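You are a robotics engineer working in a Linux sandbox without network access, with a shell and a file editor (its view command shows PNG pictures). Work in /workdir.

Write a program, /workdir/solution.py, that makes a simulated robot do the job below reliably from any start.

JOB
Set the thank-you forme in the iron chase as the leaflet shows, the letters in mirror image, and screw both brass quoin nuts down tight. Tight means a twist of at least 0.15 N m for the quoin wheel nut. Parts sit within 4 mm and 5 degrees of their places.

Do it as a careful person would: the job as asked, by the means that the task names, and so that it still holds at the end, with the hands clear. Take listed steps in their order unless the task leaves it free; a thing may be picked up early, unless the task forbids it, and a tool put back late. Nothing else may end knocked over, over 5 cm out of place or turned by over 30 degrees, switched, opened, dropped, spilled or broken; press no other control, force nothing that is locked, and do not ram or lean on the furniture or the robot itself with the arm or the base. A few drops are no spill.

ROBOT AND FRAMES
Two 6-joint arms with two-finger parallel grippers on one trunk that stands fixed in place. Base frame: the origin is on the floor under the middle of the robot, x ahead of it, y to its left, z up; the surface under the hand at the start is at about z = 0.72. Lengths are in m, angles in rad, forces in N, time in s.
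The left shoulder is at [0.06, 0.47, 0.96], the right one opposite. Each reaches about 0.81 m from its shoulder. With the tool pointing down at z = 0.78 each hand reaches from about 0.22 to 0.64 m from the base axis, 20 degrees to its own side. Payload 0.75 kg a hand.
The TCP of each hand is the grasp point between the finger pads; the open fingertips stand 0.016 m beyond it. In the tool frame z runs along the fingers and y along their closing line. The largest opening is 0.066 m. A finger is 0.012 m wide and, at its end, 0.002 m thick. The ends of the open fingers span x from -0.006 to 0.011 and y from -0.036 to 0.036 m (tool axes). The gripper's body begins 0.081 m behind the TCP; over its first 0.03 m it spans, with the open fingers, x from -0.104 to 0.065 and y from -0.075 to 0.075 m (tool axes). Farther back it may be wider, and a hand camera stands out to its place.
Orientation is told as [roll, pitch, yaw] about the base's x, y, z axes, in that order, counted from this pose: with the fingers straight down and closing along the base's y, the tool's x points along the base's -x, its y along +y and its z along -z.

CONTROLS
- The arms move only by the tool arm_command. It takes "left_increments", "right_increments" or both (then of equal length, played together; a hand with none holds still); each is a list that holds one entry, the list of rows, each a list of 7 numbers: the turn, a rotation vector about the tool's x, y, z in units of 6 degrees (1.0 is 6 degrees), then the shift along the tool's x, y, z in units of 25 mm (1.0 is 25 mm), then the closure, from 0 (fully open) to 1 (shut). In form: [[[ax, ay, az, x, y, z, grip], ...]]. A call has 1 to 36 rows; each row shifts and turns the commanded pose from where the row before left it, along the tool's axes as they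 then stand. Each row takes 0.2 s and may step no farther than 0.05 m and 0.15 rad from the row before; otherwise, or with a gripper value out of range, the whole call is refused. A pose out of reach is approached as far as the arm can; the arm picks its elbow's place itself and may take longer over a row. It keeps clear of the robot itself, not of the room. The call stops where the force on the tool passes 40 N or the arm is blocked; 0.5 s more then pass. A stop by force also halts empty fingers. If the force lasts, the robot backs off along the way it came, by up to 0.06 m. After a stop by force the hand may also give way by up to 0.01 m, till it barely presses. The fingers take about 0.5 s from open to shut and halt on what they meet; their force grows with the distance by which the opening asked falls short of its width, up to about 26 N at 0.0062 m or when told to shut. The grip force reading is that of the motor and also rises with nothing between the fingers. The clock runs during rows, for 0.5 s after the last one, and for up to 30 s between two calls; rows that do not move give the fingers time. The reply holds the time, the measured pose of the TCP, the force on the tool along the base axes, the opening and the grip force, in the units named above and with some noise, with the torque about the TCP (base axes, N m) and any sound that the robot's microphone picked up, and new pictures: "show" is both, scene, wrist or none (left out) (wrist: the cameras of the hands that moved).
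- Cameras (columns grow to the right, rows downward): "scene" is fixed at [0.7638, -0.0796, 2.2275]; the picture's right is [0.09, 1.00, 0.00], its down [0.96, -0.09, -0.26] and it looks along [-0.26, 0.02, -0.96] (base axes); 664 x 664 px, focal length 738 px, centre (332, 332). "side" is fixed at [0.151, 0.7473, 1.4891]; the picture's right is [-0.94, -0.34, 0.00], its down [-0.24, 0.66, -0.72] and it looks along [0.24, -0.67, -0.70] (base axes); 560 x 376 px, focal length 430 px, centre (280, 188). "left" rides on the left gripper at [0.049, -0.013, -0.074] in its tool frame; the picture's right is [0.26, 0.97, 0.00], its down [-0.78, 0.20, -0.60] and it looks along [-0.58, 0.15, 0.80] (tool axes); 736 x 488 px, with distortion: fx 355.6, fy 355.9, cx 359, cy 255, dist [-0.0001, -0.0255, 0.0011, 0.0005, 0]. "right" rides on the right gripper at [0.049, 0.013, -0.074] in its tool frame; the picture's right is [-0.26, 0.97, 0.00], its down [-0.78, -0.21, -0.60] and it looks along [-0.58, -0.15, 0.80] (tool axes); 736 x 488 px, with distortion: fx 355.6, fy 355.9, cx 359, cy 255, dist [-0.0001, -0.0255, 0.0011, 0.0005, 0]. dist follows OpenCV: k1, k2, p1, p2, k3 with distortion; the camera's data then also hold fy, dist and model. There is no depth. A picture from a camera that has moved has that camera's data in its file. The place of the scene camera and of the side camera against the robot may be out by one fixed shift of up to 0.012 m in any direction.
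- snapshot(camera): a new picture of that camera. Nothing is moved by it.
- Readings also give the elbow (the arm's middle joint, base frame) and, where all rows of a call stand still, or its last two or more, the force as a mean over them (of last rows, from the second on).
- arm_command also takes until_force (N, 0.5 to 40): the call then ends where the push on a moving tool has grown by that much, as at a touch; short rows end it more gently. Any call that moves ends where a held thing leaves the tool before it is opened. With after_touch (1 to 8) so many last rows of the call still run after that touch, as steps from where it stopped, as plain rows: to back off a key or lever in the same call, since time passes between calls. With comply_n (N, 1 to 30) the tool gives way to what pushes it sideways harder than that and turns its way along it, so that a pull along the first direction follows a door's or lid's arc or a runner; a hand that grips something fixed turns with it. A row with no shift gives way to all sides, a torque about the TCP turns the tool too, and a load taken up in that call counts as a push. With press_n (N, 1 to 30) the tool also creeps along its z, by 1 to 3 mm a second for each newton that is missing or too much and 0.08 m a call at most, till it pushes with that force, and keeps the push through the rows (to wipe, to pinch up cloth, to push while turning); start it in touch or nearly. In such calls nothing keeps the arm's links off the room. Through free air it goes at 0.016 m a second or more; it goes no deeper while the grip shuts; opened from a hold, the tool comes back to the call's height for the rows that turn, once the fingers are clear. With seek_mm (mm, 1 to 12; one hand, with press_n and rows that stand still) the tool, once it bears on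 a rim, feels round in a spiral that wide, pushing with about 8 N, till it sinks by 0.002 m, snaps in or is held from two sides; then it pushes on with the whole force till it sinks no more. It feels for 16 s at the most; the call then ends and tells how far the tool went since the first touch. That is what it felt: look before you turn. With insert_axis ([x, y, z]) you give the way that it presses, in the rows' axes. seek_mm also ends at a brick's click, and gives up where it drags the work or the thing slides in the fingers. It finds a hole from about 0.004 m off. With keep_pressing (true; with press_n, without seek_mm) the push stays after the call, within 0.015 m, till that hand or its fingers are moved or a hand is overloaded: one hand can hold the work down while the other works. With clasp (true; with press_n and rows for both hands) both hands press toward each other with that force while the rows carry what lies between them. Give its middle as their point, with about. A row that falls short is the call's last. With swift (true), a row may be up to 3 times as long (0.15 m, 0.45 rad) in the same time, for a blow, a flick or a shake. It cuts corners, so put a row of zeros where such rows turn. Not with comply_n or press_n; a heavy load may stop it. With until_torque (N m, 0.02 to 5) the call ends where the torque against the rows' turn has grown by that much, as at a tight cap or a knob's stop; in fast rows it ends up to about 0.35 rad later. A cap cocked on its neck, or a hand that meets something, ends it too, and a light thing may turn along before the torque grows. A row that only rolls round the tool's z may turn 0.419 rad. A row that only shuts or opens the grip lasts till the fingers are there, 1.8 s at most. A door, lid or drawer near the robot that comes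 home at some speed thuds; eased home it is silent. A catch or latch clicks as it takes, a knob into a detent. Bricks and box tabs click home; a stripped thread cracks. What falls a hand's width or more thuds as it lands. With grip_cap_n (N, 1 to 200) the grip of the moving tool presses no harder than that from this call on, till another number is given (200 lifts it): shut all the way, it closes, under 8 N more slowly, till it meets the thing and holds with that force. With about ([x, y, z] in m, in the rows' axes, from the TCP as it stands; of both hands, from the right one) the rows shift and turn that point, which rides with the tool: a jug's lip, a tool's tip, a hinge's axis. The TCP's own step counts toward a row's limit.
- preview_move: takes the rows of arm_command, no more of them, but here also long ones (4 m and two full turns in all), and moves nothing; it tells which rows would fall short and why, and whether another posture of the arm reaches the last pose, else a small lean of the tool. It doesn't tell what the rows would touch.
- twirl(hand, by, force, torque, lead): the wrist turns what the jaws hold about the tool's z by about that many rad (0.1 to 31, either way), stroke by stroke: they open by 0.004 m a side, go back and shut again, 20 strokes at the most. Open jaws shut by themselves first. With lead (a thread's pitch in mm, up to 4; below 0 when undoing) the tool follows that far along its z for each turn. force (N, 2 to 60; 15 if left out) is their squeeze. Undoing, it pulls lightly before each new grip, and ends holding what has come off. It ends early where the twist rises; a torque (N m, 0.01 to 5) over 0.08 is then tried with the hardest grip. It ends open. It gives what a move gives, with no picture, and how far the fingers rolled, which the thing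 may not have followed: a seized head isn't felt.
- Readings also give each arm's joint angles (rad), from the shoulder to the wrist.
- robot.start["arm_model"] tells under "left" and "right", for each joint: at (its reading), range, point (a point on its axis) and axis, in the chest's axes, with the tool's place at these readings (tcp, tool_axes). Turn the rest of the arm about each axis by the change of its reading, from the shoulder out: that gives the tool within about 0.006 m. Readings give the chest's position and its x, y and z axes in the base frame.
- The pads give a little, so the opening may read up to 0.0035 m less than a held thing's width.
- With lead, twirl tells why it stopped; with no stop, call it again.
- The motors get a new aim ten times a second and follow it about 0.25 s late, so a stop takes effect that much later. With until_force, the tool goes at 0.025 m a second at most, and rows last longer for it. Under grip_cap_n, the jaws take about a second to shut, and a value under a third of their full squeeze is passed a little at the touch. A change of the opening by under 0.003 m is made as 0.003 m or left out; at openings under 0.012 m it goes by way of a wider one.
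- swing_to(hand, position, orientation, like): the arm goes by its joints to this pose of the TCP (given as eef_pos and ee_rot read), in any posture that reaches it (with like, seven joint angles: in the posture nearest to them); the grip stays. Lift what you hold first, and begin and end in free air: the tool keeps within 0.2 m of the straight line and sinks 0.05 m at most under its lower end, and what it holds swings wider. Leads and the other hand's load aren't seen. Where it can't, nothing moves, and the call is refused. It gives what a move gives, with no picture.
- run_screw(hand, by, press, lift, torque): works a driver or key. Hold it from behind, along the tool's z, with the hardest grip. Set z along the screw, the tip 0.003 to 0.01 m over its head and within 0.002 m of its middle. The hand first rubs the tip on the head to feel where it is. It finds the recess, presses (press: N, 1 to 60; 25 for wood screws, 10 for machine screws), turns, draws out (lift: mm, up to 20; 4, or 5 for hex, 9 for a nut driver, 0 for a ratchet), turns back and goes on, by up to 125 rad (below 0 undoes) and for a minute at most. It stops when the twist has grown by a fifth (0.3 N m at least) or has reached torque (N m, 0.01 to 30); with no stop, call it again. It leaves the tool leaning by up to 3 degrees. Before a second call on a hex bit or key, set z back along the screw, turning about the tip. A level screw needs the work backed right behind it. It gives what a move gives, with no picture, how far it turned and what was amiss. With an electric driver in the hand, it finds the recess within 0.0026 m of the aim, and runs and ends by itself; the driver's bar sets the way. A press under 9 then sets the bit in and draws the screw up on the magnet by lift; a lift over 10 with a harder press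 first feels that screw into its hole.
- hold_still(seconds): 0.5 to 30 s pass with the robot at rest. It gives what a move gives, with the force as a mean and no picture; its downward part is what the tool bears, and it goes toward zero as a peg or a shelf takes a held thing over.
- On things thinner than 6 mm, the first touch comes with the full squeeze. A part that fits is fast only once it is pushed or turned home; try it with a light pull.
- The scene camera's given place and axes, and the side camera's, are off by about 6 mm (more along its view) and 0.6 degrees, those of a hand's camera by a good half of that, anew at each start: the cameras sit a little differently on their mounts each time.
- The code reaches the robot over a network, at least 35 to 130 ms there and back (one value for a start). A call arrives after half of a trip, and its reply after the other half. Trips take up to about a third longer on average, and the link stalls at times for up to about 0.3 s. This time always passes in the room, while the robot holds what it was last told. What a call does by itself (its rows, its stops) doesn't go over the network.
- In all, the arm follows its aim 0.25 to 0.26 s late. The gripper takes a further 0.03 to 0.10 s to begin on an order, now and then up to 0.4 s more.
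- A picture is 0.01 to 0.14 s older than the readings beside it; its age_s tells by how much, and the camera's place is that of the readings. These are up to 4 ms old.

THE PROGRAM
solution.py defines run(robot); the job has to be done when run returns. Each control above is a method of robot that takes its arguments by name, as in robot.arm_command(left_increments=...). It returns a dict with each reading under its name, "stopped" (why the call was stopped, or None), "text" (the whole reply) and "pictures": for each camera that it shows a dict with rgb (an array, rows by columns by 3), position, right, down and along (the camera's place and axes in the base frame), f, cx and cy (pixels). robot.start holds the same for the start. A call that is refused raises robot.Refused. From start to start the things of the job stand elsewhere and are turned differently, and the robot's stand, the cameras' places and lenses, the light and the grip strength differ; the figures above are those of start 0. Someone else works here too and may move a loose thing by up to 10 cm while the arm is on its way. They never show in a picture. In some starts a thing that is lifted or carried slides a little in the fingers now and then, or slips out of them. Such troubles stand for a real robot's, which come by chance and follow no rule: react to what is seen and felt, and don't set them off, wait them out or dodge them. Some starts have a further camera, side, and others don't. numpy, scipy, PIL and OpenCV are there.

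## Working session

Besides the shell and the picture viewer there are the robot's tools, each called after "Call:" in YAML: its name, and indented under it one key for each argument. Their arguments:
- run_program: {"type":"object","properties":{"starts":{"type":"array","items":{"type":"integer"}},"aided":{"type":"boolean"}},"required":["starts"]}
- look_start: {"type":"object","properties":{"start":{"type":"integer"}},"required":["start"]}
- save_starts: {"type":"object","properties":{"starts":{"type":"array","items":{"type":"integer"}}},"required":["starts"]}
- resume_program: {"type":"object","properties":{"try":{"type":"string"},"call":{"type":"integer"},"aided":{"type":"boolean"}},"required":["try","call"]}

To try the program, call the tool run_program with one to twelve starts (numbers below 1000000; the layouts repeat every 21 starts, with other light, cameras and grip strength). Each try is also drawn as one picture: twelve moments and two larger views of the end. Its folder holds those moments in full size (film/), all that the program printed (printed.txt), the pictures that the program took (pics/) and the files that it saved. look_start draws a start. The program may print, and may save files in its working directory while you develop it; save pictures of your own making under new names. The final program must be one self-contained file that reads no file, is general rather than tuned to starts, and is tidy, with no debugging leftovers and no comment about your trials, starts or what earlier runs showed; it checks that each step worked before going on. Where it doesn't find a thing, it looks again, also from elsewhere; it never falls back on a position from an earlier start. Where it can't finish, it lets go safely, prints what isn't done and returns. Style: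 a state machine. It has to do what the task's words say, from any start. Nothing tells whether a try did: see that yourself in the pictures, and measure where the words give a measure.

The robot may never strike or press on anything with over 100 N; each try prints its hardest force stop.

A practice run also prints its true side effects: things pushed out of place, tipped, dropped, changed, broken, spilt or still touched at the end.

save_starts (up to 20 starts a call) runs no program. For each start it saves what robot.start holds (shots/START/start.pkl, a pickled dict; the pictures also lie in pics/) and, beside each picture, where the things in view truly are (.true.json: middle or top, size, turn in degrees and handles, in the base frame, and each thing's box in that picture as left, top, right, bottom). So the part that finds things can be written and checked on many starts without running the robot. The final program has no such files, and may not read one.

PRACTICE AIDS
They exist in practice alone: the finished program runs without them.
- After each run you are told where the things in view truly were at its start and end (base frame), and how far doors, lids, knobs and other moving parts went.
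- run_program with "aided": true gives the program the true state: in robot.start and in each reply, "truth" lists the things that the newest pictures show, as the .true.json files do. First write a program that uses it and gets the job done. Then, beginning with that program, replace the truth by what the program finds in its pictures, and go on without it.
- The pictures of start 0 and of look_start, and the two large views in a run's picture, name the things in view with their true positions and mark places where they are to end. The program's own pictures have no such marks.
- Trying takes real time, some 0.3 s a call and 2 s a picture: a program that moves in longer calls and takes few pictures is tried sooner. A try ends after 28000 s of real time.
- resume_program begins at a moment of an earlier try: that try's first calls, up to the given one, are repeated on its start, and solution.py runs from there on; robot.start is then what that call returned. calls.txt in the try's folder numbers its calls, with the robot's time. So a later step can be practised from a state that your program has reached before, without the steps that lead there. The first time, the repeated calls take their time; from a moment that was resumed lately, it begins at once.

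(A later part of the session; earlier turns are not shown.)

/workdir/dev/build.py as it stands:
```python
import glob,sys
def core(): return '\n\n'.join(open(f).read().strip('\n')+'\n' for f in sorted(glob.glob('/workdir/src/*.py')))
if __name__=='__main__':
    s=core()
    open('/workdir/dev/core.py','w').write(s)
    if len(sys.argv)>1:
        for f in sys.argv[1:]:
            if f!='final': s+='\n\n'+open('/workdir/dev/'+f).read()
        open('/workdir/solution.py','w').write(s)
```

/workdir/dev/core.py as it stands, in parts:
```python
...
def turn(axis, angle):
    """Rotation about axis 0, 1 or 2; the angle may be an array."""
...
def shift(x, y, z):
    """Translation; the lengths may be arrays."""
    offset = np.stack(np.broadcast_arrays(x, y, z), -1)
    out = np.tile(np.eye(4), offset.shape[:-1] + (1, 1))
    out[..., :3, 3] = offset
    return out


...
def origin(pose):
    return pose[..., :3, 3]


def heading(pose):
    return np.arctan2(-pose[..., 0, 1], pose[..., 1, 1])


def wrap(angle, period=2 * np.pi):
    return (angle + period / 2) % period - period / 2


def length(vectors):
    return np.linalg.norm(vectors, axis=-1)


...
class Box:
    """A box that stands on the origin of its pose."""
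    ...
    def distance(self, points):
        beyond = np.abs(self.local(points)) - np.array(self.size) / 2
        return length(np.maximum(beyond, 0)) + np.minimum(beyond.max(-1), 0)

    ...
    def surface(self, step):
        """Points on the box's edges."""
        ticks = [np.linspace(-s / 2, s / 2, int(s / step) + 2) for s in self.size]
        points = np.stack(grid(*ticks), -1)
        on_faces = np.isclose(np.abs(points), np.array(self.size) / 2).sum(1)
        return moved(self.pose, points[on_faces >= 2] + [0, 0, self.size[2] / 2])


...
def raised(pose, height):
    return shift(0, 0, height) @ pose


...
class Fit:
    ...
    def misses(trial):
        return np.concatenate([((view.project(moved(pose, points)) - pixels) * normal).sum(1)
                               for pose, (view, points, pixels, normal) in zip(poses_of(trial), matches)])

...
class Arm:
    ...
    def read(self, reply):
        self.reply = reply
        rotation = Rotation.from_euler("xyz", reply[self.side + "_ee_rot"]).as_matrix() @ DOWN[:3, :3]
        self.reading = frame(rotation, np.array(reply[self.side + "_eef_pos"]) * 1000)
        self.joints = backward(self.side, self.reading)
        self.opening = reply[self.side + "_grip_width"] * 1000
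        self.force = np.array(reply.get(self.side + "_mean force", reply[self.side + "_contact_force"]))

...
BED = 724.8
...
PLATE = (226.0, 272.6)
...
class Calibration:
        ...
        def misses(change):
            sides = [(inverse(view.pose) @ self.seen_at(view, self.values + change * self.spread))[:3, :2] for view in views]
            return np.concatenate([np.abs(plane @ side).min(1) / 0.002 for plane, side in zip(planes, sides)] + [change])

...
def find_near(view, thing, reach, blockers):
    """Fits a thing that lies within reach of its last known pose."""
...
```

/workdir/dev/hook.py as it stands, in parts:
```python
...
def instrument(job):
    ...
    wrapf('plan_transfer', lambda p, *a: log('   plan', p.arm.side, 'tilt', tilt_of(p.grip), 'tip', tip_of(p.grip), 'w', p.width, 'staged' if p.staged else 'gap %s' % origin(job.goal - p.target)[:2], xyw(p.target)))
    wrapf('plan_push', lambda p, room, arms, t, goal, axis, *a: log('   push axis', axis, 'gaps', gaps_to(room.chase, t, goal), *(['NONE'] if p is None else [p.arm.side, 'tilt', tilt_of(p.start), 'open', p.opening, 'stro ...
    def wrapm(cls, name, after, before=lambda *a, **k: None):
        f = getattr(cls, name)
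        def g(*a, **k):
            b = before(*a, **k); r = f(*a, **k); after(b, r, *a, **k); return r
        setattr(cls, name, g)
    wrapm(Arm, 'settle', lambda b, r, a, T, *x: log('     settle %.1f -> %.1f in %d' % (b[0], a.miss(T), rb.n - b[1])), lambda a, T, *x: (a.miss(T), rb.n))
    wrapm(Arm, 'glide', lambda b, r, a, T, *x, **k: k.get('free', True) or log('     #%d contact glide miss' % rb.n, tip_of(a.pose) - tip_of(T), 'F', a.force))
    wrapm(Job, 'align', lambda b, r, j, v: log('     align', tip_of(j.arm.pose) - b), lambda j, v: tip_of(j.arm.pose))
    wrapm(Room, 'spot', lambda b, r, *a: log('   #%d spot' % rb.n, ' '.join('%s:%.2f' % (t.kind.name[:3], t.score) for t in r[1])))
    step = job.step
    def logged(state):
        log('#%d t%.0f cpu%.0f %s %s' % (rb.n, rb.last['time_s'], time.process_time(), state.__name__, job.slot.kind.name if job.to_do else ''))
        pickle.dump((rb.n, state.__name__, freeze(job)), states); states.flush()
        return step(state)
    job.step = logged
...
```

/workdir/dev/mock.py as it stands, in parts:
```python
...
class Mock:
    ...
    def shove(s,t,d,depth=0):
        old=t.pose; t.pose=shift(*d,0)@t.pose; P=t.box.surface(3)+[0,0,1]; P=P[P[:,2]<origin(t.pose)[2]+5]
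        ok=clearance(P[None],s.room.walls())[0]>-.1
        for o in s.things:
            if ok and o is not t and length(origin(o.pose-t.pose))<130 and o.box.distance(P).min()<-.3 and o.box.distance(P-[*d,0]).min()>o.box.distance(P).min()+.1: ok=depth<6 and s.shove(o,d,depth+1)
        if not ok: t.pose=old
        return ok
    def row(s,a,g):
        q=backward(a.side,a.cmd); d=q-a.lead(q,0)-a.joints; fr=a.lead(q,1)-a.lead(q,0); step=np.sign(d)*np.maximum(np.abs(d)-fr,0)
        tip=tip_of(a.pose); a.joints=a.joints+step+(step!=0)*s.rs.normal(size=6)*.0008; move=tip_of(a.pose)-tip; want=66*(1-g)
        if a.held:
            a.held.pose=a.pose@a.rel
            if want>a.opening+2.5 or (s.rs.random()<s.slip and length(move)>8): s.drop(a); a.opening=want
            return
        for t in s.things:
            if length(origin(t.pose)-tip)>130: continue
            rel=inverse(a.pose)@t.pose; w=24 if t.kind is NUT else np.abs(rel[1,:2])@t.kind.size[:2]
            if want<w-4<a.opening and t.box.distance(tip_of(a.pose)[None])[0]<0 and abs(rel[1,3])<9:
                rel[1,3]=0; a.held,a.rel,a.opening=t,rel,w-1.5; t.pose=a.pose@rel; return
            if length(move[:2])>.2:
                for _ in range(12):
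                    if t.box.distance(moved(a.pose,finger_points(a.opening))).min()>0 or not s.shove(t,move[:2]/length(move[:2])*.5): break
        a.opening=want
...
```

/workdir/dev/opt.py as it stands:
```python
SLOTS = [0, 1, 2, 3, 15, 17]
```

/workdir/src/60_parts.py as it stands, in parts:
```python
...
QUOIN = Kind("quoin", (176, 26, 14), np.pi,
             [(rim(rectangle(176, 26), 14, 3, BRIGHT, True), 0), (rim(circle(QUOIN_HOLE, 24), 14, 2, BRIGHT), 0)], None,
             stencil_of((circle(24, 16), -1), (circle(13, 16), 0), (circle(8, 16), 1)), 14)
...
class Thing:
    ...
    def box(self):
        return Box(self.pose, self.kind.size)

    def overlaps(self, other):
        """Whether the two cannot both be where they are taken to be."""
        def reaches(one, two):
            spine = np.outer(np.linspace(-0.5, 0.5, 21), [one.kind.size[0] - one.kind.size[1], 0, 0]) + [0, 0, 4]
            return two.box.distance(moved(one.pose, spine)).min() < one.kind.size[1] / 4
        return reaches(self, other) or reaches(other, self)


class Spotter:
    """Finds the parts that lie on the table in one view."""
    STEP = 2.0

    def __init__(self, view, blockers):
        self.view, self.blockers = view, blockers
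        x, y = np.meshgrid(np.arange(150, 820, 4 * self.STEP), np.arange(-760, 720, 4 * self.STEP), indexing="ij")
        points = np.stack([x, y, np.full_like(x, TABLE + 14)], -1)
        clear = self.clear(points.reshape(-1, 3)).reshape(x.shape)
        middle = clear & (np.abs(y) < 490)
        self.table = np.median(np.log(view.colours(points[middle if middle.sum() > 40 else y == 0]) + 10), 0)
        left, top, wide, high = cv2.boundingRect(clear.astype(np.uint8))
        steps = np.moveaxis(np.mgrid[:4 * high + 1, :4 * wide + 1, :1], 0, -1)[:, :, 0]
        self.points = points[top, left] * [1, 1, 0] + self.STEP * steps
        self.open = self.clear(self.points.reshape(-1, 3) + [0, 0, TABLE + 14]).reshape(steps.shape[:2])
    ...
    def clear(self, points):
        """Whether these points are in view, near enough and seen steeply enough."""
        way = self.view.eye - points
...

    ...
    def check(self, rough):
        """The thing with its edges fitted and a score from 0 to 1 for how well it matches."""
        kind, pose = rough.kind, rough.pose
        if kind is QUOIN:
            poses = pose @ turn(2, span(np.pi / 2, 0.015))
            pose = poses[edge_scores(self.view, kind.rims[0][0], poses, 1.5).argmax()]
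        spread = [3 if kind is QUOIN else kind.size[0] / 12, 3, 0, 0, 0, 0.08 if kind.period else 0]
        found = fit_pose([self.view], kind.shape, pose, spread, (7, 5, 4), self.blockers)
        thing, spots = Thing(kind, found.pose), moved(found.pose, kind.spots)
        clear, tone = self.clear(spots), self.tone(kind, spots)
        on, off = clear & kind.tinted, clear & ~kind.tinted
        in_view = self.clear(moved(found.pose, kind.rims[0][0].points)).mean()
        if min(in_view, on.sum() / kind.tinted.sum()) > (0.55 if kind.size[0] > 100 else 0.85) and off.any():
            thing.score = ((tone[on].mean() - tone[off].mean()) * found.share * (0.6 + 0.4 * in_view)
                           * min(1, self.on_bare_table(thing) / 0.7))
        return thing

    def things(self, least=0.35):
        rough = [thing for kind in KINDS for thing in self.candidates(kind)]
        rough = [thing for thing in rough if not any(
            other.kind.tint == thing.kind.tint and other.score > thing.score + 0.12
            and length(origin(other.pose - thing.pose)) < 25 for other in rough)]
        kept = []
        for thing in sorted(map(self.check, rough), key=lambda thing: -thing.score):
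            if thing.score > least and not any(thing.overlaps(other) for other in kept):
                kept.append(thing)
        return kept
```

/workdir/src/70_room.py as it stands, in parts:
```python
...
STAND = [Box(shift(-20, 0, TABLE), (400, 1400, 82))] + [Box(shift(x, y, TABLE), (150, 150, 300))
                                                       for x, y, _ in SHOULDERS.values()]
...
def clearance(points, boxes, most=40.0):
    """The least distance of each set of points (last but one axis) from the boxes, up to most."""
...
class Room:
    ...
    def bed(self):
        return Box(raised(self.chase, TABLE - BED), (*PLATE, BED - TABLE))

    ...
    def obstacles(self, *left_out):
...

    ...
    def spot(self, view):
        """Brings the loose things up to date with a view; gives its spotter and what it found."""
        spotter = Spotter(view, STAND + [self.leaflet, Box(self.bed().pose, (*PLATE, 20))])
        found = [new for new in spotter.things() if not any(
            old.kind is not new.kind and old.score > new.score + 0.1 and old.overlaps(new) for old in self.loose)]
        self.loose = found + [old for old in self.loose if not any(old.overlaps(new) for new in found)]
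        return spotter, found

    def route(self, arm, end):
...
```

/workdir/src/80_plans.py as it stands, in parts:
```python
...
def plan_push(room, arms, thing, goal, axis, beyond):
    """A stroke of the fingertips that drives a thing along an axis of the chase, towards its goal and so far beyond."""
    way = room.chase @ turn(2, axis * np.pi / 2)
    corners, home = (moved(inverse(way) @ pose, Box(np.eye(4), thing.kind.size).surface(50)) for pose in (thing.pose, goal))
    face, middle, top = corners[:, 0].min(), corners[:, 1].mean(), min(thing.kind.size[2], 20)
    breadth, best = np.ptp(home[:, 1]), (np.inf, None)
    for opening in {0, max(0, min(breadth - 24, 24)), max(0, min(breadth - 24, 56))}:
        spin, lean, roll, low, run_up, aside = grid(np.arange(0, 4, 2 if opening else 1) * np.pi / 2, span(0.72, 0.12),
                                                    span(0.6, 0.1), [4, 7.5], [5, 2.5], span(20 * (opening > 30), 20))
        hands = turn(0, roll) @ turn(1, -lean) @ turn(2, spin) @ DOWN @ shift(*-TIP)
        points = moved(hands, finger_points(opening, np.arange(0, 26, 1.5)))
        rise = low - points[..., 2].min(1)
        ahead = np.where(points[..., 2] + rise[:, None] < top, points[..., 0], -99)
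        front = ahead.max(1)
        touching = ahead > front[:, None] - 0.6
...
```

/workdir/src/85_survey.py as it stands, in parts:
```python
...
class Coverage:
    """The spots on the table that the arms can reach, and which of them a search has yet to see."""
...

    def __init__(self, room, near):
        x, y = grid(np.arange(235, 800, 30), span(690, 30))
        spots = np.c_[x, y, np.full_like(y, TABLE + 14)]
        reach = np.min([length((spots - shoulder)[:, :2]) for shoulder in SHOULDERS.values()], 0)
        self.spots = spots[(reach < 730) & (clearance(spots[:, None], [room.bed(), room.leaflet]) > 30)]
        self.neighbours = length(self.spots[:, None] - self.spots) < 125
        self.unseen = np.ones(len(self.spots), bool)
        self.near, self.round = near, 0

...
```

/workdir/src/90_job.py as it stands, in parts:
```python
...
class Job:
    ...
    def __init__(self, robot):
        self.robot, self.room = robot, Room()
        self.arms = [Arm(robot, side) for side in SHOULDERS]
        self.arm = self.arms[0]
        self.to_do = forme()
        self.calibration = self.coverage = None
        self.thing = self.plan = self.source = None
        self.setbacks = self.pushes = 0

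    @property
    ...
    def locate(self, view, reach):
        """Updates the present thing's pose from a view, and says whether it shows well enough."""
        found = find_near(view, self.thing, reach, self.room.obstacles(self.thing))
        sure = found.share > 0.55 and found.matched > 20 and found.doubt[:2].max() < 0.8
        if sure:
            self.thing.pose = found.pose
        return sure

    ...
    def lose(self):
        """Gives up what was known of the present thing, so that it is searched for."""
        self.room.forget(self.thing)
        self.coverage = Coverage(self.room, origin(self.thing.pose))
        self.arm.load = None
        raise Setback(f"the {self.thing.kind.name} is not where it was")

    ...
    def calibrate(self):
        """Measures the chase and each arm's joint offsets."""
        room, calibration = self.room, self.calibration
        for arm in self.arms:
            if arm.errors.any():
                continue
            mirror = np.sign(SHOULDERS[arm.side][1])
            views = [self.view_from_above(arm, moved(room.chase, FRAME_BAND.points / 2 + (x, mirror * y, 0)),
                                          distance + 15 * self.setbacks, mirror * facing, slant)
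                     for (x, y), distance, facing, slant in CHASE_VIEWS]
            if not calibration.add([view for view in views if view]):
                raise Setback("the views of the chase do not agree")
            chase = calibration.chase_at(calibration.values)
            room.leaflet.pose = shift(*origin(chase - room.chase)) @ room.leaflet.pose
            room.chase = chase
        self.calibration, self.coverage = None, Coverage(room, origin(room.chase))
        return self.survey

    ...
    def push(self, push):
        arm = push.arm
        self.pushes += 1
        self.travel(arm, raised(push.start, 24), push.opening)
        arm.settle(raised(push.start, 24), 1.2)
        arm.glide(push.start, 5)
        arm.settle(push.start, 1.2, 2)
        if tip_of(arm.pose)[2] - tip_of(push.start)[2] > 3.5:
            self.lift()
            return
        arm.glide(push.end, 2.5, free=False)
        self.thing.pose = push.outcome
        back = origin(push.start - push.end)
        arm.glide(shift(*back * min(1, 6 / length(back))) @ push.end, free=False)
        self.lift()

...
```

```bash
cd /workdir; python - <<'EOF'
p='/workdir/dev/mock.py'; s=open(p).read()
s=s.replace("""        if not ok: t.pose=old
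        return ok""","""        if not ok:
            e=wrap(heading(old)-heading(s.room.chase),np.pi/2); t.pose=shift(*d*(abs(e)>.003)*.6,0)@old@turn(2,-np.clip(e,-.006,.006))
        return ok""")
s=s.replace("if length(move[:2])>.2:","if length(move[:2])>.2 and (origin(t.pose)-tip)[:2]@move[:2]>0:")
s=s.replace("not s.shove(t,move[:2]/length(move[:2])*.5)","not s.shove(t,s.room.chase[:2,np.abs(move[:2]).argmax()]*np.sign(move[np.abs(move[:2]).argmax()])*.5)")
open(p,'w').write(s)

p='/workdir/src/60_parts.py'; s=open(p).read()
s=s.replace('''    """Finds the parts that lie on the table in one view."""
    STEP = 2.0

    def __init__(self, view, blockers):
        self.view, self.blockers = view, blockers
''','''    """Finds the parts that lie on the table or on the chase's bed in one view."""
    STEP = 2.0

    def __init__(self, view, blockers, bed):
        self.view, self.blockers, self.bed = view, blockers, bed
''')
s=s.replace('''        kind, pose = rough.kind, rough.pose
        if kind is QUOIN:
''','''        kind, pose = rough.kind, rough.pose
        if self.bed.distance(origin(pose)[None])[0] < 1:
            pose = raised(pose, BED - origin(pose)[2])
        if kind is QUOIN:
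''')
open(p,'w').write(s)
p='/workdir/src/70_room.py'; s=open(p).read()
s=s.replace('''        spotter = Spotter(view, STAND + [self.leaflet, Box(self.bed().pose, (*PLATE, 20))])
''','''        spotter = Spotter(view, self.obstacles(*self.loose), self.bed())
''')
s=s.replace('''        self.loose = found + [old for old in self.loose if not any(old.overlaps(new) for new in found)]
''','''        self.loose = found + [old for old in self.loose
                              if not any(old.overlaps(new) for new in found) and not spotter.misses(old)]
''')
open(p,'w').write(s)
p='/workdir/src/60_parts.py'; s=open(p).read()
s=s.replace('''    def things(self, least=0.35):''','''    def misses(self, thing):
        """Whether the thing's place is in full view and the thing is not there."""
        return self.clear(thing.box.surface(15)).all() and self.check(thing).score < 0.1

    def things(self, least=0.35):''')
open(p,'w').write(s)
p='/workdir/src/85_survey.py'; s=open(p).read()
s=s.replace('''    def __init__(self, room, near):
''','''    def __init__(self, near, left_out):
''').replace("clearance(spots[:, None], [room.bed(), room.leaflet]) > 30","clearance(spots[:, None], left_out) > 30")
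open(p,'w').write(s)
p='/workdir/src/90_job.py'; s=open(p).read()
s=s.replace("Coverage(self.room, origin(self.thing.pose))","Coverage(origin(self.thing.pose), [self.room.leaflet])")
s=s.replace("Coverage(room, origin(room.chase))","Coverage(origin(room.chase), [room.bed(), room.leaflet])")
s=s.replace('''        found = find_near(view, self.thing, reach, self.room.obstacles(self.thing))
        sure = found.share > 0.55 and found.matched > 20 and found.doubt[:2].max() < 0.8
''','''        found = max((find_near(view, Thing(self.thing.kind, pose), reach, self.room.obstacles(self.thing))
                     for pose in [self.thing.pose] + self.expected), key=lambda fitted: fitted.matched * fitted.share)
        sure = found.share > 0.55 and found.matched > 20 and found.doubt[:2].max() < 1.2
''')
s=s.replace('''        if sure:
            self.thing.pose = found.pose
''','''        if sure:
            self.thing.pose, self.expected = found.pose, []
''')
s=s.replace("        self.thing.pose = push.outcome\n","        self.expected = [push.outcome]\n")
s=s.replace("        self.thing = self.plan = self.source = None\n","        self.thing = self.plan = self.source = None\n        self.expected = []\n")
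s=s.replace("        self.arm.load = None\n        raise","        self.arm.load, self.expected = None, []\n        raise")
open(p,'w').write(s)
EOF
cd dev; python build.py hook.py opt.py; export OMP_NUM_THREADS=1 OPENBLAS_NUM_THREADS=1; time python mock.py 0 2>&1 | tail -20 | sed 's/np.float64//g';  grep -v -E "survey|spot|search|choose|settle|align|glide" ../tmp/mock0/log.txt | tail -n +12 | head -70 | cut -c1-160
```

```text
sim time 551 [('nar', (0.6)), ('wid', (0.4)), ('K', (0.5)), ('N', (0.5)), ('A', (395.5)), ('H', (192.5)), ('T', (542.3)), ('reg', (559.5)), ('hea', (243.8)), ('U', (191.2)), ('O', (265.3)), ('Y', (559.8)), ('hea', (358.1)), ('wid', (122.9)), ('nar', (159.4)), ('quo', (0.4)), ('quo', (126.2)), ('nut', (3.9)), ('nut', (125.1))]
   #88 near narrow furniture sh 1.00 n 95 moved [-0.3  0.5  0.4  0.   0.  -0. ] doubt [0.9 0.1 0.4]  true-fit [ 1.4 -0.1] z-0.4 0.1d
   push axis 1 gaps [ 5.4 14.1] right tilt 21 open 56 stroke 22.0
#93 t192 cpu48 nudge narrow furniture
   #95 near narrow furniture sh 1.00 n 110 moved [ 1.3 10.9 -0.1 -0.   0.  -1.3] doubt [0.1 0.2 0.2]  true-fit [0.4 0.2] z-0.3 0.0d
   #95 near narrow furniture sh 1.00 n 110 moved [ 0.9 -3.2 -0.1 -0.   0.  -1.3] doubt [0.1 0.2 0.2]  true-fit [0.4 0.2] z-0.3 0.0d
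   push axis 0 gaps [4.2 1.5] right tilt 9 open 0 stroke 12.2
#101 t207 cpu50 nudge narrow furniture
   #103 near narrow furniture sh 1.00 n 32 moved [ 4.6  0.2  0.3 -0.   0.  -0.4] doubt [0.2 0.3 0.7]  true-fit [0.1 0. ] z-0.7 0.0d
   #103 near narrow furniture sh 1.00 n 32 moved [ 0.4  0.2  0.3 -0.   0.  -0.4] doubt [0.2 0.3 0.7]  true-fit [0.1 0. ] z-0.7 0.0d
#103 t209 cpu50 next_slot narrow furniture
#103 t209 cpu50 inspect wide furniture
#105 t213 cpu51 grasp wide furniture
   plan right tilt 25 tip [23.7 -0.   5. ] w 27 gap [11.9  5.1] 566.8 -58.1 724.8 -91.1d
   #108 near wide furniture sh 1.00 n 98 moved [ 1.  -0.   0.5  0.   0.   0. ] doubt [0.6 0.1 0.2]  true-fit [-0.1 -1. ] z-0.5 -0.0d
   #113 in hand sh 1.00 n 85 [-0.2  0.1  1.1  0.  -0.2 -0. ] open 25.7  true-fit [ 0.  -0.7] z-0.1 -0.0d
#113 t231 cpu53 carry wide furniture
#115 t241 cpu53 set_down wide furniture
   #116 in hand sh 1.00 n 85 [-0. -0.  0. -0.  0.  0.] open 25.7  true-fit [0.4 0.3] z0.2 -0.0d
#120 t248 cpu54 nudge wide furniture
   #122 near wide furniture sh 1.00 n 98 moved [ 0.4  0.2  0.4 -0.   0.   0. ] doubt [0.6 0.1 0.3]  true-fit [0.4 0.6] z-0.4 -0.1d
   push axis 0 gaps [14.4  5.9] right tilt 21 open 56 stroke 22.4
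#127 t263 cpu54 nudge wide furniture
   #129 near wide furniture sh 0.91 n 91 moved [-5.9 10.7  0.1  0.  -0.   1.3] doubt [0.3 0.3 0.3]  true-fit [ 0.9 -0.6] z-0.5 -0.0d
   #129 near wide furniture sh 0.91 n 91 moved [-5.4 -3.7  0.1  0.  -0.   1.3] doubt [0.3 0.3 0.3]  true-fit [ 0.9 -0.6] z-0.5 -0.0d
   push axis 0 gaps [1.9 0. ] right tilt 21 open 56 stroke 9.9
#134 t273 cpu55 nudge wide furniture
   #136 near wide furniture sh 0.91 n 90 moved [ 0.   0.8 -0.  -0.   0.   0.3] doubt [0.3 0.3 0.3]  true-fit [ 1.  -0.6] z-0.5 0.0d
   #136 near wide furniture sh 0.91 n 90 moved [ 0.  -1.1 -0.  -0.   0.   0.3] doubt [0.3 0.3 0.3]  true-fit [ 1.  -0.6] z-0.5 0.0d
#136 t275 cpu55 next_slot wide furniture
#136 t275 cpu55 inspect K
#139 t284 cpu57 grasp K
   plan left tilt 32 tip [2.5 0.  8. ] w 27 gap [35.9 12.4] 507.8 -7.2 724.8 0.6d
   #141 near K sh 1.00 n 87 moved [0.2 0.1 0.7 0.  0.  0. ] doubt [0.1 0.1 0.5]  true-fit [0.2 0.1] z-0.7 0.0d
   #146 in hand sh 0.99 n 74 [-0.1 -0.   0.2  0.3 -0.   0.2] open 25.6  true-fit [0.1 0.1] z-0.5 0.0d
#146 t298 cpu59 carry K
#148 t308 cpu59 set_down K
   #149 in hand sh 0.99 n 74 [ 0.  -0.   0.   0.2  0.   0.1] open 25.6  true-fit [ 0.1 -0.1] z-0.4 0.0d
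#154 t317 cpu59 nudge K
   #156 near K sh 1.00 n 87 moved [ 0.2 -0.3  0.7  0.   0.   0. ] doubt [0.1 0.1 0.5]  true-fit [ 0.4 -0.2] z-0.7 -0.1d
   push axis 0 gaps [36.1 12. ] left tilt 22 open 3.0 stroke 44.1
#162 t331 cpu60 nudge K
   #164 near K sh 0.17 n 15 moved [ 9.1  6.2  0.3  0.  -0.   0.7] doubt [0.3 0.4 0.9] 
   #164 near K sh 0.99 n 82 moved [-0.1  6.3  0.   0.   0.   0.2] doubt [0.1 0.1 0.4]  true-fit [ 0.4 -0.5] z-0.7 -0.1d
   push axis 1 gaps [0.1 5.7] right tilt 27 open 18.0 stroke 13.7
#171 t355 cpu60 nudge K
   #173 near K sh 1.00 n 87 moved [-0.2  5.4  0.2  0.   0.  -0. ] doubt [0.1 0.  0.5]  true-fit [ 0.6 -0.4] z-0.9 -0.1d
   #173 near K sh 1.00 n 87 moved [-0.2 -0.3  0.2  0.   0.  -0. ] doubt [0.1 0.  0.5]  true-fit [ 0.6 -0.4] z-0.9 -0.1d
#173 t357 cpu61 next_slot K
#173 t357 cpu61 inspect N
#176 t366 cpu62 grasp N
   plan left tilt 0 tip [0. 0. 8.] w 30 staged 279.0 20.0 720.0 0.0d
   #178 near N sh 0.98 n 100 moved [-0.4 -0.   0.5 -0.  -0.  -0. ] doubt [0.2 0.1 0.4]  true-fit [0.6 0.2] z-0.5 0.1d
   #183 in hand sh 0.97 n 83 [ 0.  -0.   0.7  0.4 -0.1  0. ] open 28.5  true-fit [0.5 0.2] z-0.3 0.1d
#183 t377 cpu63 carry N
#184 t379 cpu63 stage N
   #185 in hand sh 0.97 n 83 [ 0.  -0.  -0.   0.1  0.   0. ] open 28.5  true-fit [0.6 0. ] z-0.3 0.1d
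#188 t386 cpu64 inspect N
#190 t388 cpu65 grasp N
   plan right tilt 19 tip [-1.4  0.   8. ] w 30 gap [ 4.8 21.1] 539.2 -44.4 724.8 -179.4d
   #193 near N sh 0.99 n 101 moved [-0.2  0.1  0.5  0.  -0.   0.1] doubt [0.1 0.1 0.4]  true-fit [ 0.5 -0.2] z-0.5 -0.0d
   #198 in hand sh 0.99 n 84 [-0.2  0.3 -0.1 -0.6 -0.2 -0.1] open 28.5  true-fit [ 0.5 -0.3] z-0.2 -0.0d
#198 t406 cpu66 carry N
#200 t416 cpu66 set_down N
   #201 in hand sh 0.99 n 84 [ 0.   0.1 -0.  -0.3  0.1 -0.1] open 28.5  true-fit [0.1 0.1] z-0.2 0.0d
#205 t423 cpu66 nudge N
   #207 near N sh 0.99 n 101 moved [ 0.1 -0.2  0.4  0.  -0.  -0.1] doubt [0.1 0.1 0.4]  true-fit [ 0.3 -0.2] z-0.4 -0.0d
   push axis 1 gaps [ 4.8 20.4] right tilt 18 open 18.0 stroke 28.4
#213 t444 cpu67 nudge N
   #215 near N sh 0.30 n 31 moved [ 0.2 -0.1  0.2 -0.   0.  -0.3] doubt [0.2 0.1 0.7] 
   #215 near N sh 1.00 n 102 moved [ 0.1  0.1  0.3  0.  -0.  -0.1] doubt [0.1 0.  0.3]  true-fit [ 0.4 -0.5] z-0.7 -0.0d
real	1m13.368s
user	1m11.995s
sys	0m2.539s
```

```bash
cd /workdir; sed -i 's/    for opening in {0, max(0, min(breadth - 24, 24)), max(0, min(breadth - 24, 56))}:/    for opening in [0] + [opening for opening in (16, 56) if opening < breadth - 22]:/' src/80_plans.py; cd dev; python build.py hook.py opt.py
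```

```text
(no output)
```

Call:
run_program:
  starts: [0,10]
  aided: true

```text
start 0: the program ran to its end; ended at 596 s after 296 calls; force stops 0; side effects: fm nut0 is still touched; picture: runs/010_start0/film.png
truly, at the start (base frame, m): wood letter o block middle [0.328, 0.155, 0.732], turned 169.0 degrees; wood letter t block middle [0.44, 0.419, 0.732], turned -59.0 degrees; wood heart ornament middle [0.538, 0.243, 0.732], turned -84.0 degrees; wood letter n block middle [0.418, 0.153, 0.732], turned -64.0 degrees; wood letter u block middle [0.304, -0.067, 0.732], turned 99.0 degrees; wood letter k block middle [0.533, 0.168, 0.732], turned -148.0 degrees; wood letter a block middle [0.461, 0.332, 0.732], turned -92.0 degrees; wood heart ornament middle [0.544, 0.322, 0.732], turned 86.0 degrees; wood letter h block middle [0.452, 0.083, 0.732], turned -80.0 degrees; wood letter y block middle [0.535, 0.474, 0.732], turned 93.0 degrees; wide furniture block middle [0.276, -0.18, 0.727], turned 84.0 degrees; wide furniture block middle [0.631, -0.345, 0.727], turned -8.0 degrees; narrow furniture block middle [0.388, -0.36, 0.727], turned 130.0 degrees; narrow furniture block middle [0.637, -0.455, 0.727], turned 32.0 degrees; reglet strip middle [0.342, -0.585, 0.727], turned 170.0 degrees; quoin bar middle [0.503, -0.351, 0.727], turned -90.0 degrees
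truly, at the end (base frame, m): wood letter o block middle [0.328, 0.155, 0.732], turned 169.0 degrees; wood letter t block middle [0.44, 0.419, 0.732], turned -59.0 degrees; wood heart ornament middle [0.538, 0.243, 0.732], turned -84.0 degrees; wood letter n block middle [0.521, -0.031, 0.738], turned -90.0 degrees; wood letter u block middle [0.304, -0.067, 0.732], turned 99.0 degrees; wood letter k block middle [0.521, -0.002, 0.738], turned -90.0 degrees; wood letter a block middle [0.461, 0.332, 0.732], turned -92.0 degrees; wood heart ornament middle [0.544, 0.322, 0.732], turned 86.0 degrees; wood letter h block middle [0.452, 0.083, 0.732], turned -80.0 degrees; wood letter y block middle [0.535, 0.474, 0.732], turned 93.0 degrees; wide furniture block middle [0.556, -0.061, 0.733], turned 90.0 degrees; wide furniture block middle [0.631, -0.345, 0.727], turned -8.0 degrees; narrow furniture block middle [0.494, 0.019, 0.733], turned -90.0 degrees; narrow furniture block middle [0.637, -0.455, 0.727], turned 32.0 degrees; reglet strip middle [0.342, -0.585, 0.727], turned 170.0 degrees; quoin bar middle [0.503, -0.351, 0.727], turned -90.0 degrees

start 10: the program ran to its end; ended at 752 s after 352 calls; force stops 0; side effects: fm nut0 is still touched; picture: runs/010_start10/film.png
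truly, at the start (base frame, m): wood letter o block middle [0.326, -0.151, 0.732], turned -106.0 degrees; wood letter t block middle [0.371, 0.271, 0.732], turned -116.0 degrees; wood heart ornament middle [0.456, 0.096, 0.732], turned 86.0 degrees; wood letter n block middle [0.372, -0.093, 0.732], turned -174.0 degrees; wood letter u block middle [0.271, 0.002, 0.732], turned 27.0 degrees; wood letter k block middle [0.357, 0.113, 0.732], turned 179.0 degrees; wood letter a block middle [0.565, 0.185, 0.732], turned -109.0 degrees; wood heart ornament middle [0.46, 0.186, 0.732], turned 35.0 degrees; wood letter h block middle [0.617, 0.389, 0.732], turned -104.0 degrees; wood letter y block middle [0.523, 0.336, 0.732], turned -116.0 degrees; wide furniture block middle [0.333, -0.353, 0.727], turned -97.0 degrees; wide furniture block middle [0.487, -0.371, 0.727], turned -66.0 degrees; narrow furniture block middle [0.396, -0.392, 0.727], turned -179.0 degrees; narrow furniture block middle [0.451, -0.575, 0.727], turned 130.0 degrees; reglet strip middle [0.358, -0.662, 0.727], turned 175.0 degrees; quoin bar middle [0.63, -0.472, 0.727], turned 34.0 degrees
truly, at the end (base frame, m): wood letter o block middle [0.326, -0.151, 0.732], turned -106.0 degrees; wood letter t block middle [0.371, 0.271, 0.732], turned -116.0 degrees; wood heart ornament middle [0.456, 0.096, 0.732], turned 86.0 degrees; wood letter n block middle [0.569, -0.081, 0.738], turned 90.0 degrees; wood letter u block middle [0.271, 0.002, 0.732], turned 27.0 degrees; wood letter k block middle [0.571, -0.052, 0.738], turned -90.0 degrees; wood letter a block middle [0.565, 0.185, 0.732], turned -109.0 degrees; wood heart ornament middle [0.46, 0.186, 0.732], turned 35.0 degrees; wood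 letter h block middle [0.617, 0.389, 0.732], turned -104.0 degrees; wood letter y block middle [0.523, 0.336, 0.732], turned -116.0 degrees; wide furniture block middle [0.606, -0.111, 0.733], turned -90.0 degrees; wide furniture block middle [0.487, -0.371, 0.727], turned -66.0 degrees; narrow furniture block middle [0.544, -0.031, 0.733], turned 90.0 degrees; narrow furniture block middle [0.451, -0.575, 0.727], turned 130.0 degrees; reglet strip middle [0.358, -0.662, 0.727], turned 175.0 degrees; quoin bar middle [0.63, -0.472, 0.727], turned 34.0 degrees
calibrate: the views of the chase do not agree
calibrate: the views of the chase do not agree
calibrate: the views of the chase do not agree
```

```bash
cd /workdir; grep -v -E "survey|choose|next_slot" runs/010_start0/log.txt | cut -c1-150 | sed 's/ furniture//; s/true-fit/T/; s/contact glide/cg/' | head -150
```

```text
#0 t0 cpu1 prepare narrow
#5 t9 cpu6 calibrate narrow
   #37 spot quo:1.00 quo:0.96 wid:0.86
   #40 spot O:0.71 nut:0.64 hea:0.63 L:0.57 N:0.57 E:0.54 A:0.53 H:0.51
   #42 spot hea:0.85 hea:0.79 H:0.74 N:0.66
   #44 spot hea:0.73 nut:0.71 hea:0.71 nut:0.66 T:0.56 A:0.55 E:0.54 K:0.51
   #46 spot hea:0.82
   #49 spot nar:0.93 quo:0.91 wid:0.89 reg:0.80 U:0.61
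   #51 spot nar:0.86 nar:0.78 reg:0.70
   #53 spot 
   #55 spot reg:0.93
   #58 spot T:0.71 E:0.69 Y:0.64
   #60 spot 
#60 t163 cpu33 inspect narrow
   #63 spot quo:0.96 nar:0.90 wid:0.82 reg:0.75
#63 t170 cpu35 grasp narrow
   plan right tilt 19 tip [25.4 -0.   5. ] w 16 gap [ 2.9 12. ] 494.1 7.5 724.8 -179.7d
   #65 near narrow sh 1.00 n 94 moved [-3.2  0.4 -3.3  0.   0.  -0.1] doubt [0.9 0.1 0.5]  T [-3.3  0.4] z3.3 -0.2d
     settle 1.3 -> 1.3 in 0
     settle 0.6 -> 0.6 in 0
   #70 in hand sh 0.90 n 57 [-1.9 -0.2 -0.6  0.2  0.5  0.2] open 15.0  T [-1.6  2.4] z3.0 0.1d
#70 t188 cpu37 carry narrow
#71 t195 cpu37 set_down narrow
   #72 in hand sh 0.95 n 59 [-0.8 -0.   0.6  0.2  0.  -0.2] open 15.0  T [-8.7 -0.5] z3.6 -0.4d
     align [0. 0. 0.]
     settle 1.4 -> 0.7 in 2
     #76 cg miss [0.8 1.4 0.2] F [ -7.6 -11.3   2.9]
#78 t206 cpu37 nudge narrow
     align [ 0.3 -0.1  0.4]
   #80 near narrow sh 1.00 n 92 moved [ 2.4 -0.4 -2.3  0.   0.  -1.1] doubt [0.9 0.1 0.5]  T [-6.5 -0.4] z3.5 -0.4d
   push axis 1 gaps [ 4.7 11.2] right tilt 21 open 56 stroke 19.2
     settle 1.3 -> 1.2 in 4
     settle 3.7 -> 1.2 in 2
     #89 cg miss [ 2.4 -3.8  0.3] F [-11.4 -11.1   3.1]
     #90 cg miss [0.7 0.7 0.3] F [14.7 14.2 -6.5]
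#91 t228 cpu37 nudge narrow
     align [-0.2 -0.1  0.3]
   #93 near narrow sh 0.78 n 86 moved [  2.3 -11.1   1.   -0.    0.    0.9] doubt [0.2 0.2 0.3]  T [-3.3 -1.6] z2.5 -0.3d
   #93 near narrow sh 0.75 n 83 moved [ 2.1  0.1  1.  -0.   0.   0.9] doubt [0.2 0.2 0.3]  T [-3.4 -1.5] z2.5 -0.3d
   push axis 0 gaps [ 6.7 -1. ] right tilt 7 open 0 stroke 14.7
     settle 1.8 -> 1.2 in 3
     settle 4.7 -> 1.5 in 2
     #101 cg miss [-3.8  1.9 -1. ] F [-11.5 -15.1   3.1]
     #102 cg miss [0.9 0.2 0.8] F [13.  18.4 -5.1]
#103 t249 cpu39 nudge narrow
     align [-0.1 -0.2  0.1]
   #105 near narrow sh 1.00 n 32 moved [-6.6  0.8 -1.4 -0.   0.  -0.2] doubt [0.2 0.3 0.8]  T [-2.9 -0.8] z3.9 -0.1d
   #105 near narrow sh 1.00 n 32 moved [ 0.2  0.5 -1.5 -0.   0.   0. ] doubt [0.2 0.3 0.8]  T [-2.9 -1.1] z4.0 -0.4d
#105 t252 cpu39 inspect wide
   #107 spot wid:0.85 U:0.71
#107 t256 cpu40 grasp wide
   plan right tilt 13 tip [-24.7  -0.    5. ] w 27 gap [12.   3.1] 547.0 -63.2 724.8 90.3d
   #110 near wide sh 1.00 n 75 moved [-0.2  0.3 -1.7 -0.  -0.  -0.1] doubt [0.3 0.1 0.4]  T [-4.3  0.5] z1.7 -0.2d
     settle 2.3 -> 1.2 in 1
     settle 1.9 -> 1.4 in 3
   #119 in hand sh 1.00 n 54 [-0.5 -0.   0.3 -0.1 -0.   0.7] open 26.0  T [-4.4  1. ] z1.3 -0.3d
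#119 t282 cpu43 carry wide
#120 t286 cpu43 set_down wide
   #121 in hand sh 1.00 n 54 [ 0.   0.  -0.  -0.1 -0.1 -0.1] open 26.0  T [-4.  -1.3] z2.2 -0.4d
     align [-0.1 -0.3 -0. ]
     settle 4.9 -> 0.7 in 8
     #131 cg miss [1.9 2.5 1. ] F [3.1 1.7 1.6]
#133 t302 cpu43 nudge wide
     align [-0.3  0.  -0.3]
   #135 near wide sh 1.00 n 76 moved [-0.   0.5 -1.4 -0.  -0.   0.9] doubt [0.3 0.1 0.4]  T [-3.4 -1.3] z2.6 -0.4d
   push axis 0 gaps [11.9  0.8] right tilt 15 open 56 stroke 19.9
     settle 1.8 -> 0.9 in 2
     settle 1.7 -> 1.3 in 2
     #143 cg miss [-3.9  2.4 -2.6] F [-13.5 -11.7   2.5]
     #144 cg miss [-1.1 -0.1 -2.5] F [13.4 12.8 -5.7]
#145 t327 cpu44 nudge wide
     align [-0.1 -0.3 -0. ]
   #147 near wide sh 1.00 n 107 moved [  0.2 -10.7   0.3  -0.   -0.   -1.1] doubt [0.1 0.  0.1]  T [-3.1 -0.7] z2.3 -0.3d
   #147 near wide sh 1.00 n 107 moved [ 0.4  1.3  0.3 -0.  -0.  -1.1] doubt [0.1 0.  0.1]  T [-3.1 -0.7] z2.3 -0.3d
#147 t330 cpu44 inspect K
   #151 spot L:0.82 K:0.78 A:0.42
#151 t344 cpu46 grasp K
   plan left tilt 32 tip [ 2.5 -0.   8. ] w 27 gap [27.   9.1] 497.2 -11.0 724.8 0.3d
   #153 near K sh 0.95 n 83 moved [ 0.4 -0.3 -1.2 -0.   0.   0.1] doubt [0.4 0.1 0.4]  T [-3.7 -0.2] z1.2 -0.1d
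     settle 3.7 -> 1.3 in 3
     settle 1.1 -> 1.1 in 0
   #161 in hand sh 0.83 n 63 [-0.8 -0.   0.5  0.5  0.3 -0. ] open 25.9  T [-3.7  0.3] z0.6 0.1d
#161 t363 cpu47 carry K
#162 t366 cpu48 set_down K
   #163 in hand sh 0.86 n 68 [-0.2  0.   0.4  0.1  0.   0.1] open 25.9  T [-4.6 -0.3] z1.6 -0.0d
     align [-0.5  0.4  0. ]
     settle 0.7 -> 0.7 in 0
     #165 cg miss [ 1.   0.6 -0.1] F [-7.9 12.5  4. ]
#167 t374 cpu48 nudge K
     align [-2.   3.4 -2.6]
   #169 near K sh 0.87 n 76 moved [-3.   2.6 -2.4 -0.   0.   0.6] doubt [0.4 0.1 0.4]  T [-1.2 -4.1] z3.6 -1.0d
   push axis 0 gaps [29.1  6.1] left tilt 22 open 0 stroke 37.1
     settle 2.4 -> 1.0 in 2
     settle 1.0 -> 1.0 in 0
     #174 cg miss [-2.8 -1.4 -0.5] F [-12.6  12.2   4.5]
     #175 cg miss [0.7 1.  0.3] F [ 13.6 -13.9  -6.4]
#176 t390 cpu48 nudge K
     align [-0.6 -0.1  0.2]
   #178 near K sh 0.28 n 24 moved [ 7.6 -2.5  1.   0.  -0.  -4.2] doubt [0.5 0.1 0.8] 
   #178 near K sh 0.92 n 80 moved [ 1.6 -3.1  0.9 -0.   0.  -0.7] doubt [0.5 0.1 0.5]  T [-5.  -0.2] z2.7 -0.3d
   push axis 1 gaps [-1.8  8.9] right tilt 18 open 16 stroke 16.9
     settle 4.3 -> 1.5 in 5
     settle 0.4 -> 0.4 in 0
     #187 cg miss [ 1.9 -3.9 -3.1] F [-12.8 -12.8   3.3]
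     #188 cg miss [ 0.3  0.4 -0.4] F [15.7 13.9 -5.5]
#189 t415 cpu49 nudge K
     align [ 0.4  0.  -0. ]
   #191 near K sh 0.98 n 85 moved [-1.6  9.2  0.8  0.  -0.   0. ] doubt [0.1 0.  0.4]  T [-3.4 -0.4] z1.9 -0.3d
   #191 near K sh 0.98 n 85 moved [-1.6  0.2  0.8  0.  -0.   0. ] doubt [0.1 0.  0.4]  T [-3.4 -0.4] z1.9 -0.3d
#191 t418 cpu49 inspect N
   #194 spot hea:0.73 N:0.70 L:0.70 E:0.43
#194 t427 cpu51 grasp N
   plan left tilt 32 tip [ 0.  -2.5  8. ] w 42 gap [36.   5.2] 488.4 -35.5 724.8 0.3d
   #196 near N sh 0.86 n 88 moved [-0.  -0.  -0.8 -0.   0.   0.1] doubt [0.1 0.3 0.3]  T [-3.2 -0.2] z0.8 -0.8d
     settle 1.9 -> 0.5 in 2
     settle 1.9 -> 0.7 in 3
   #206 in hand sh 0.58 n 53 [-0.6 -0.1  0.6  0.5 -0.5 -0.1] open 41.0  T [-3.9  1.3] z0.5 -0.7d
#206 t448 cpu52 carry N
#207 t452 cpu52 set_down N
   #208 in hand sh 0.43 n 40 [-0.6 -3.   4.  -0.3  4.8  0.3] open 41.0  T [-0.5  3.1] z3.5 -0.3d
     align [-0.1  0.4 -0.2]
     settle 4.3 -> 0.7 in 3
     #213 cg miss [-0.7 -1.7 -0. ] F [-10.6  10.5   3.8]
#215 t462 cpu52 nudge N
     align [-0.2  0.   0.2]
   #217 near N sh 0.87 n 89 moved [-0.1  0.9  0.1 -0.   0.   0.1] doubt [0.1 0.3 0.3]  T [-3.6 -0.6] z1.1 -0.2d
   push axis 0 gaps [36.8  5.9] left tilt 27 open 0 stroke 44.8
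     settle 3.0 -> 0.6 in 1
     settle 1.6 -> 1.1 in 1
     #222 cg miss [-1.6 -1.  -2. ] F [-10.3  13.5   2.9]
     #223 cg miss [1.  1.1 0.5] F [ 13.3 -16.8  -6.3]
#224 t478 cpu53 nudge N
     align [-0.1  0.2 -0.1]
   #226 near N sh 0.23 n 23 moved [12.3  1.1 -0.4  0.   0.  -7.1] doubt [0.5 0.4 0.6] 
   #226 near N sh 0.85 n 87 moved [ 0.2 -0.3 -0.1 -0.   0.  -0.2] doubt [0.3 0.2 0.4]  T [-3.6 -0.5] z1.2 0.0d
   push axis 1 gaps [-0.2  6.3] right tilt 13 open 16 stroke 14.3
     settle 2.3 -> 0.7 in 4
     settle 2.5 -> 1.2 in 2
     #236 cg miss [ 1.  -3.7 -1.4] F [-13.7 -13.9   4.4]
     #237 cg miss [-1.   0.9 -0.1] F [14.4 14.5 -5.2]
#238 t505 cpu54 nudge N
     align [ 0.4  0.2 -0. ]
   #240 near N sh 0.93 n 95 moved [ 0.1  6.3  0.1 -0.   0.   0.3] doubt [0.1 0.  0.3]  T [-3.8 -0.8] z1.1 -0.3d
   #240 near N sh 0.93 n 95 moved [ 0.2  0.   0.1 -0.   0.   0.3] doubt [0.1 0.  0.3]  T [-3.8 -0.8] z1.1 -0.3d
#240 t508 cpu54 inspect quoin
   #242 spot quo:1.00 wid:0.92 nar:0.90
#242 t512 cpu56 grasp quoin
   plan right tilt 13 tip [ 0.9 -0.   7.6] w 26 gap [0. 0.] 408.7 -62.0 733.3 90.3d
   #244 near quoin sh 1.00 n 129 moved [ 0.2 -0.  -1.1 -0.  -0.  -0. ] doubt [0.1 0.  0.3] 
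     settle 5.4 -> 1.3 in 2
```

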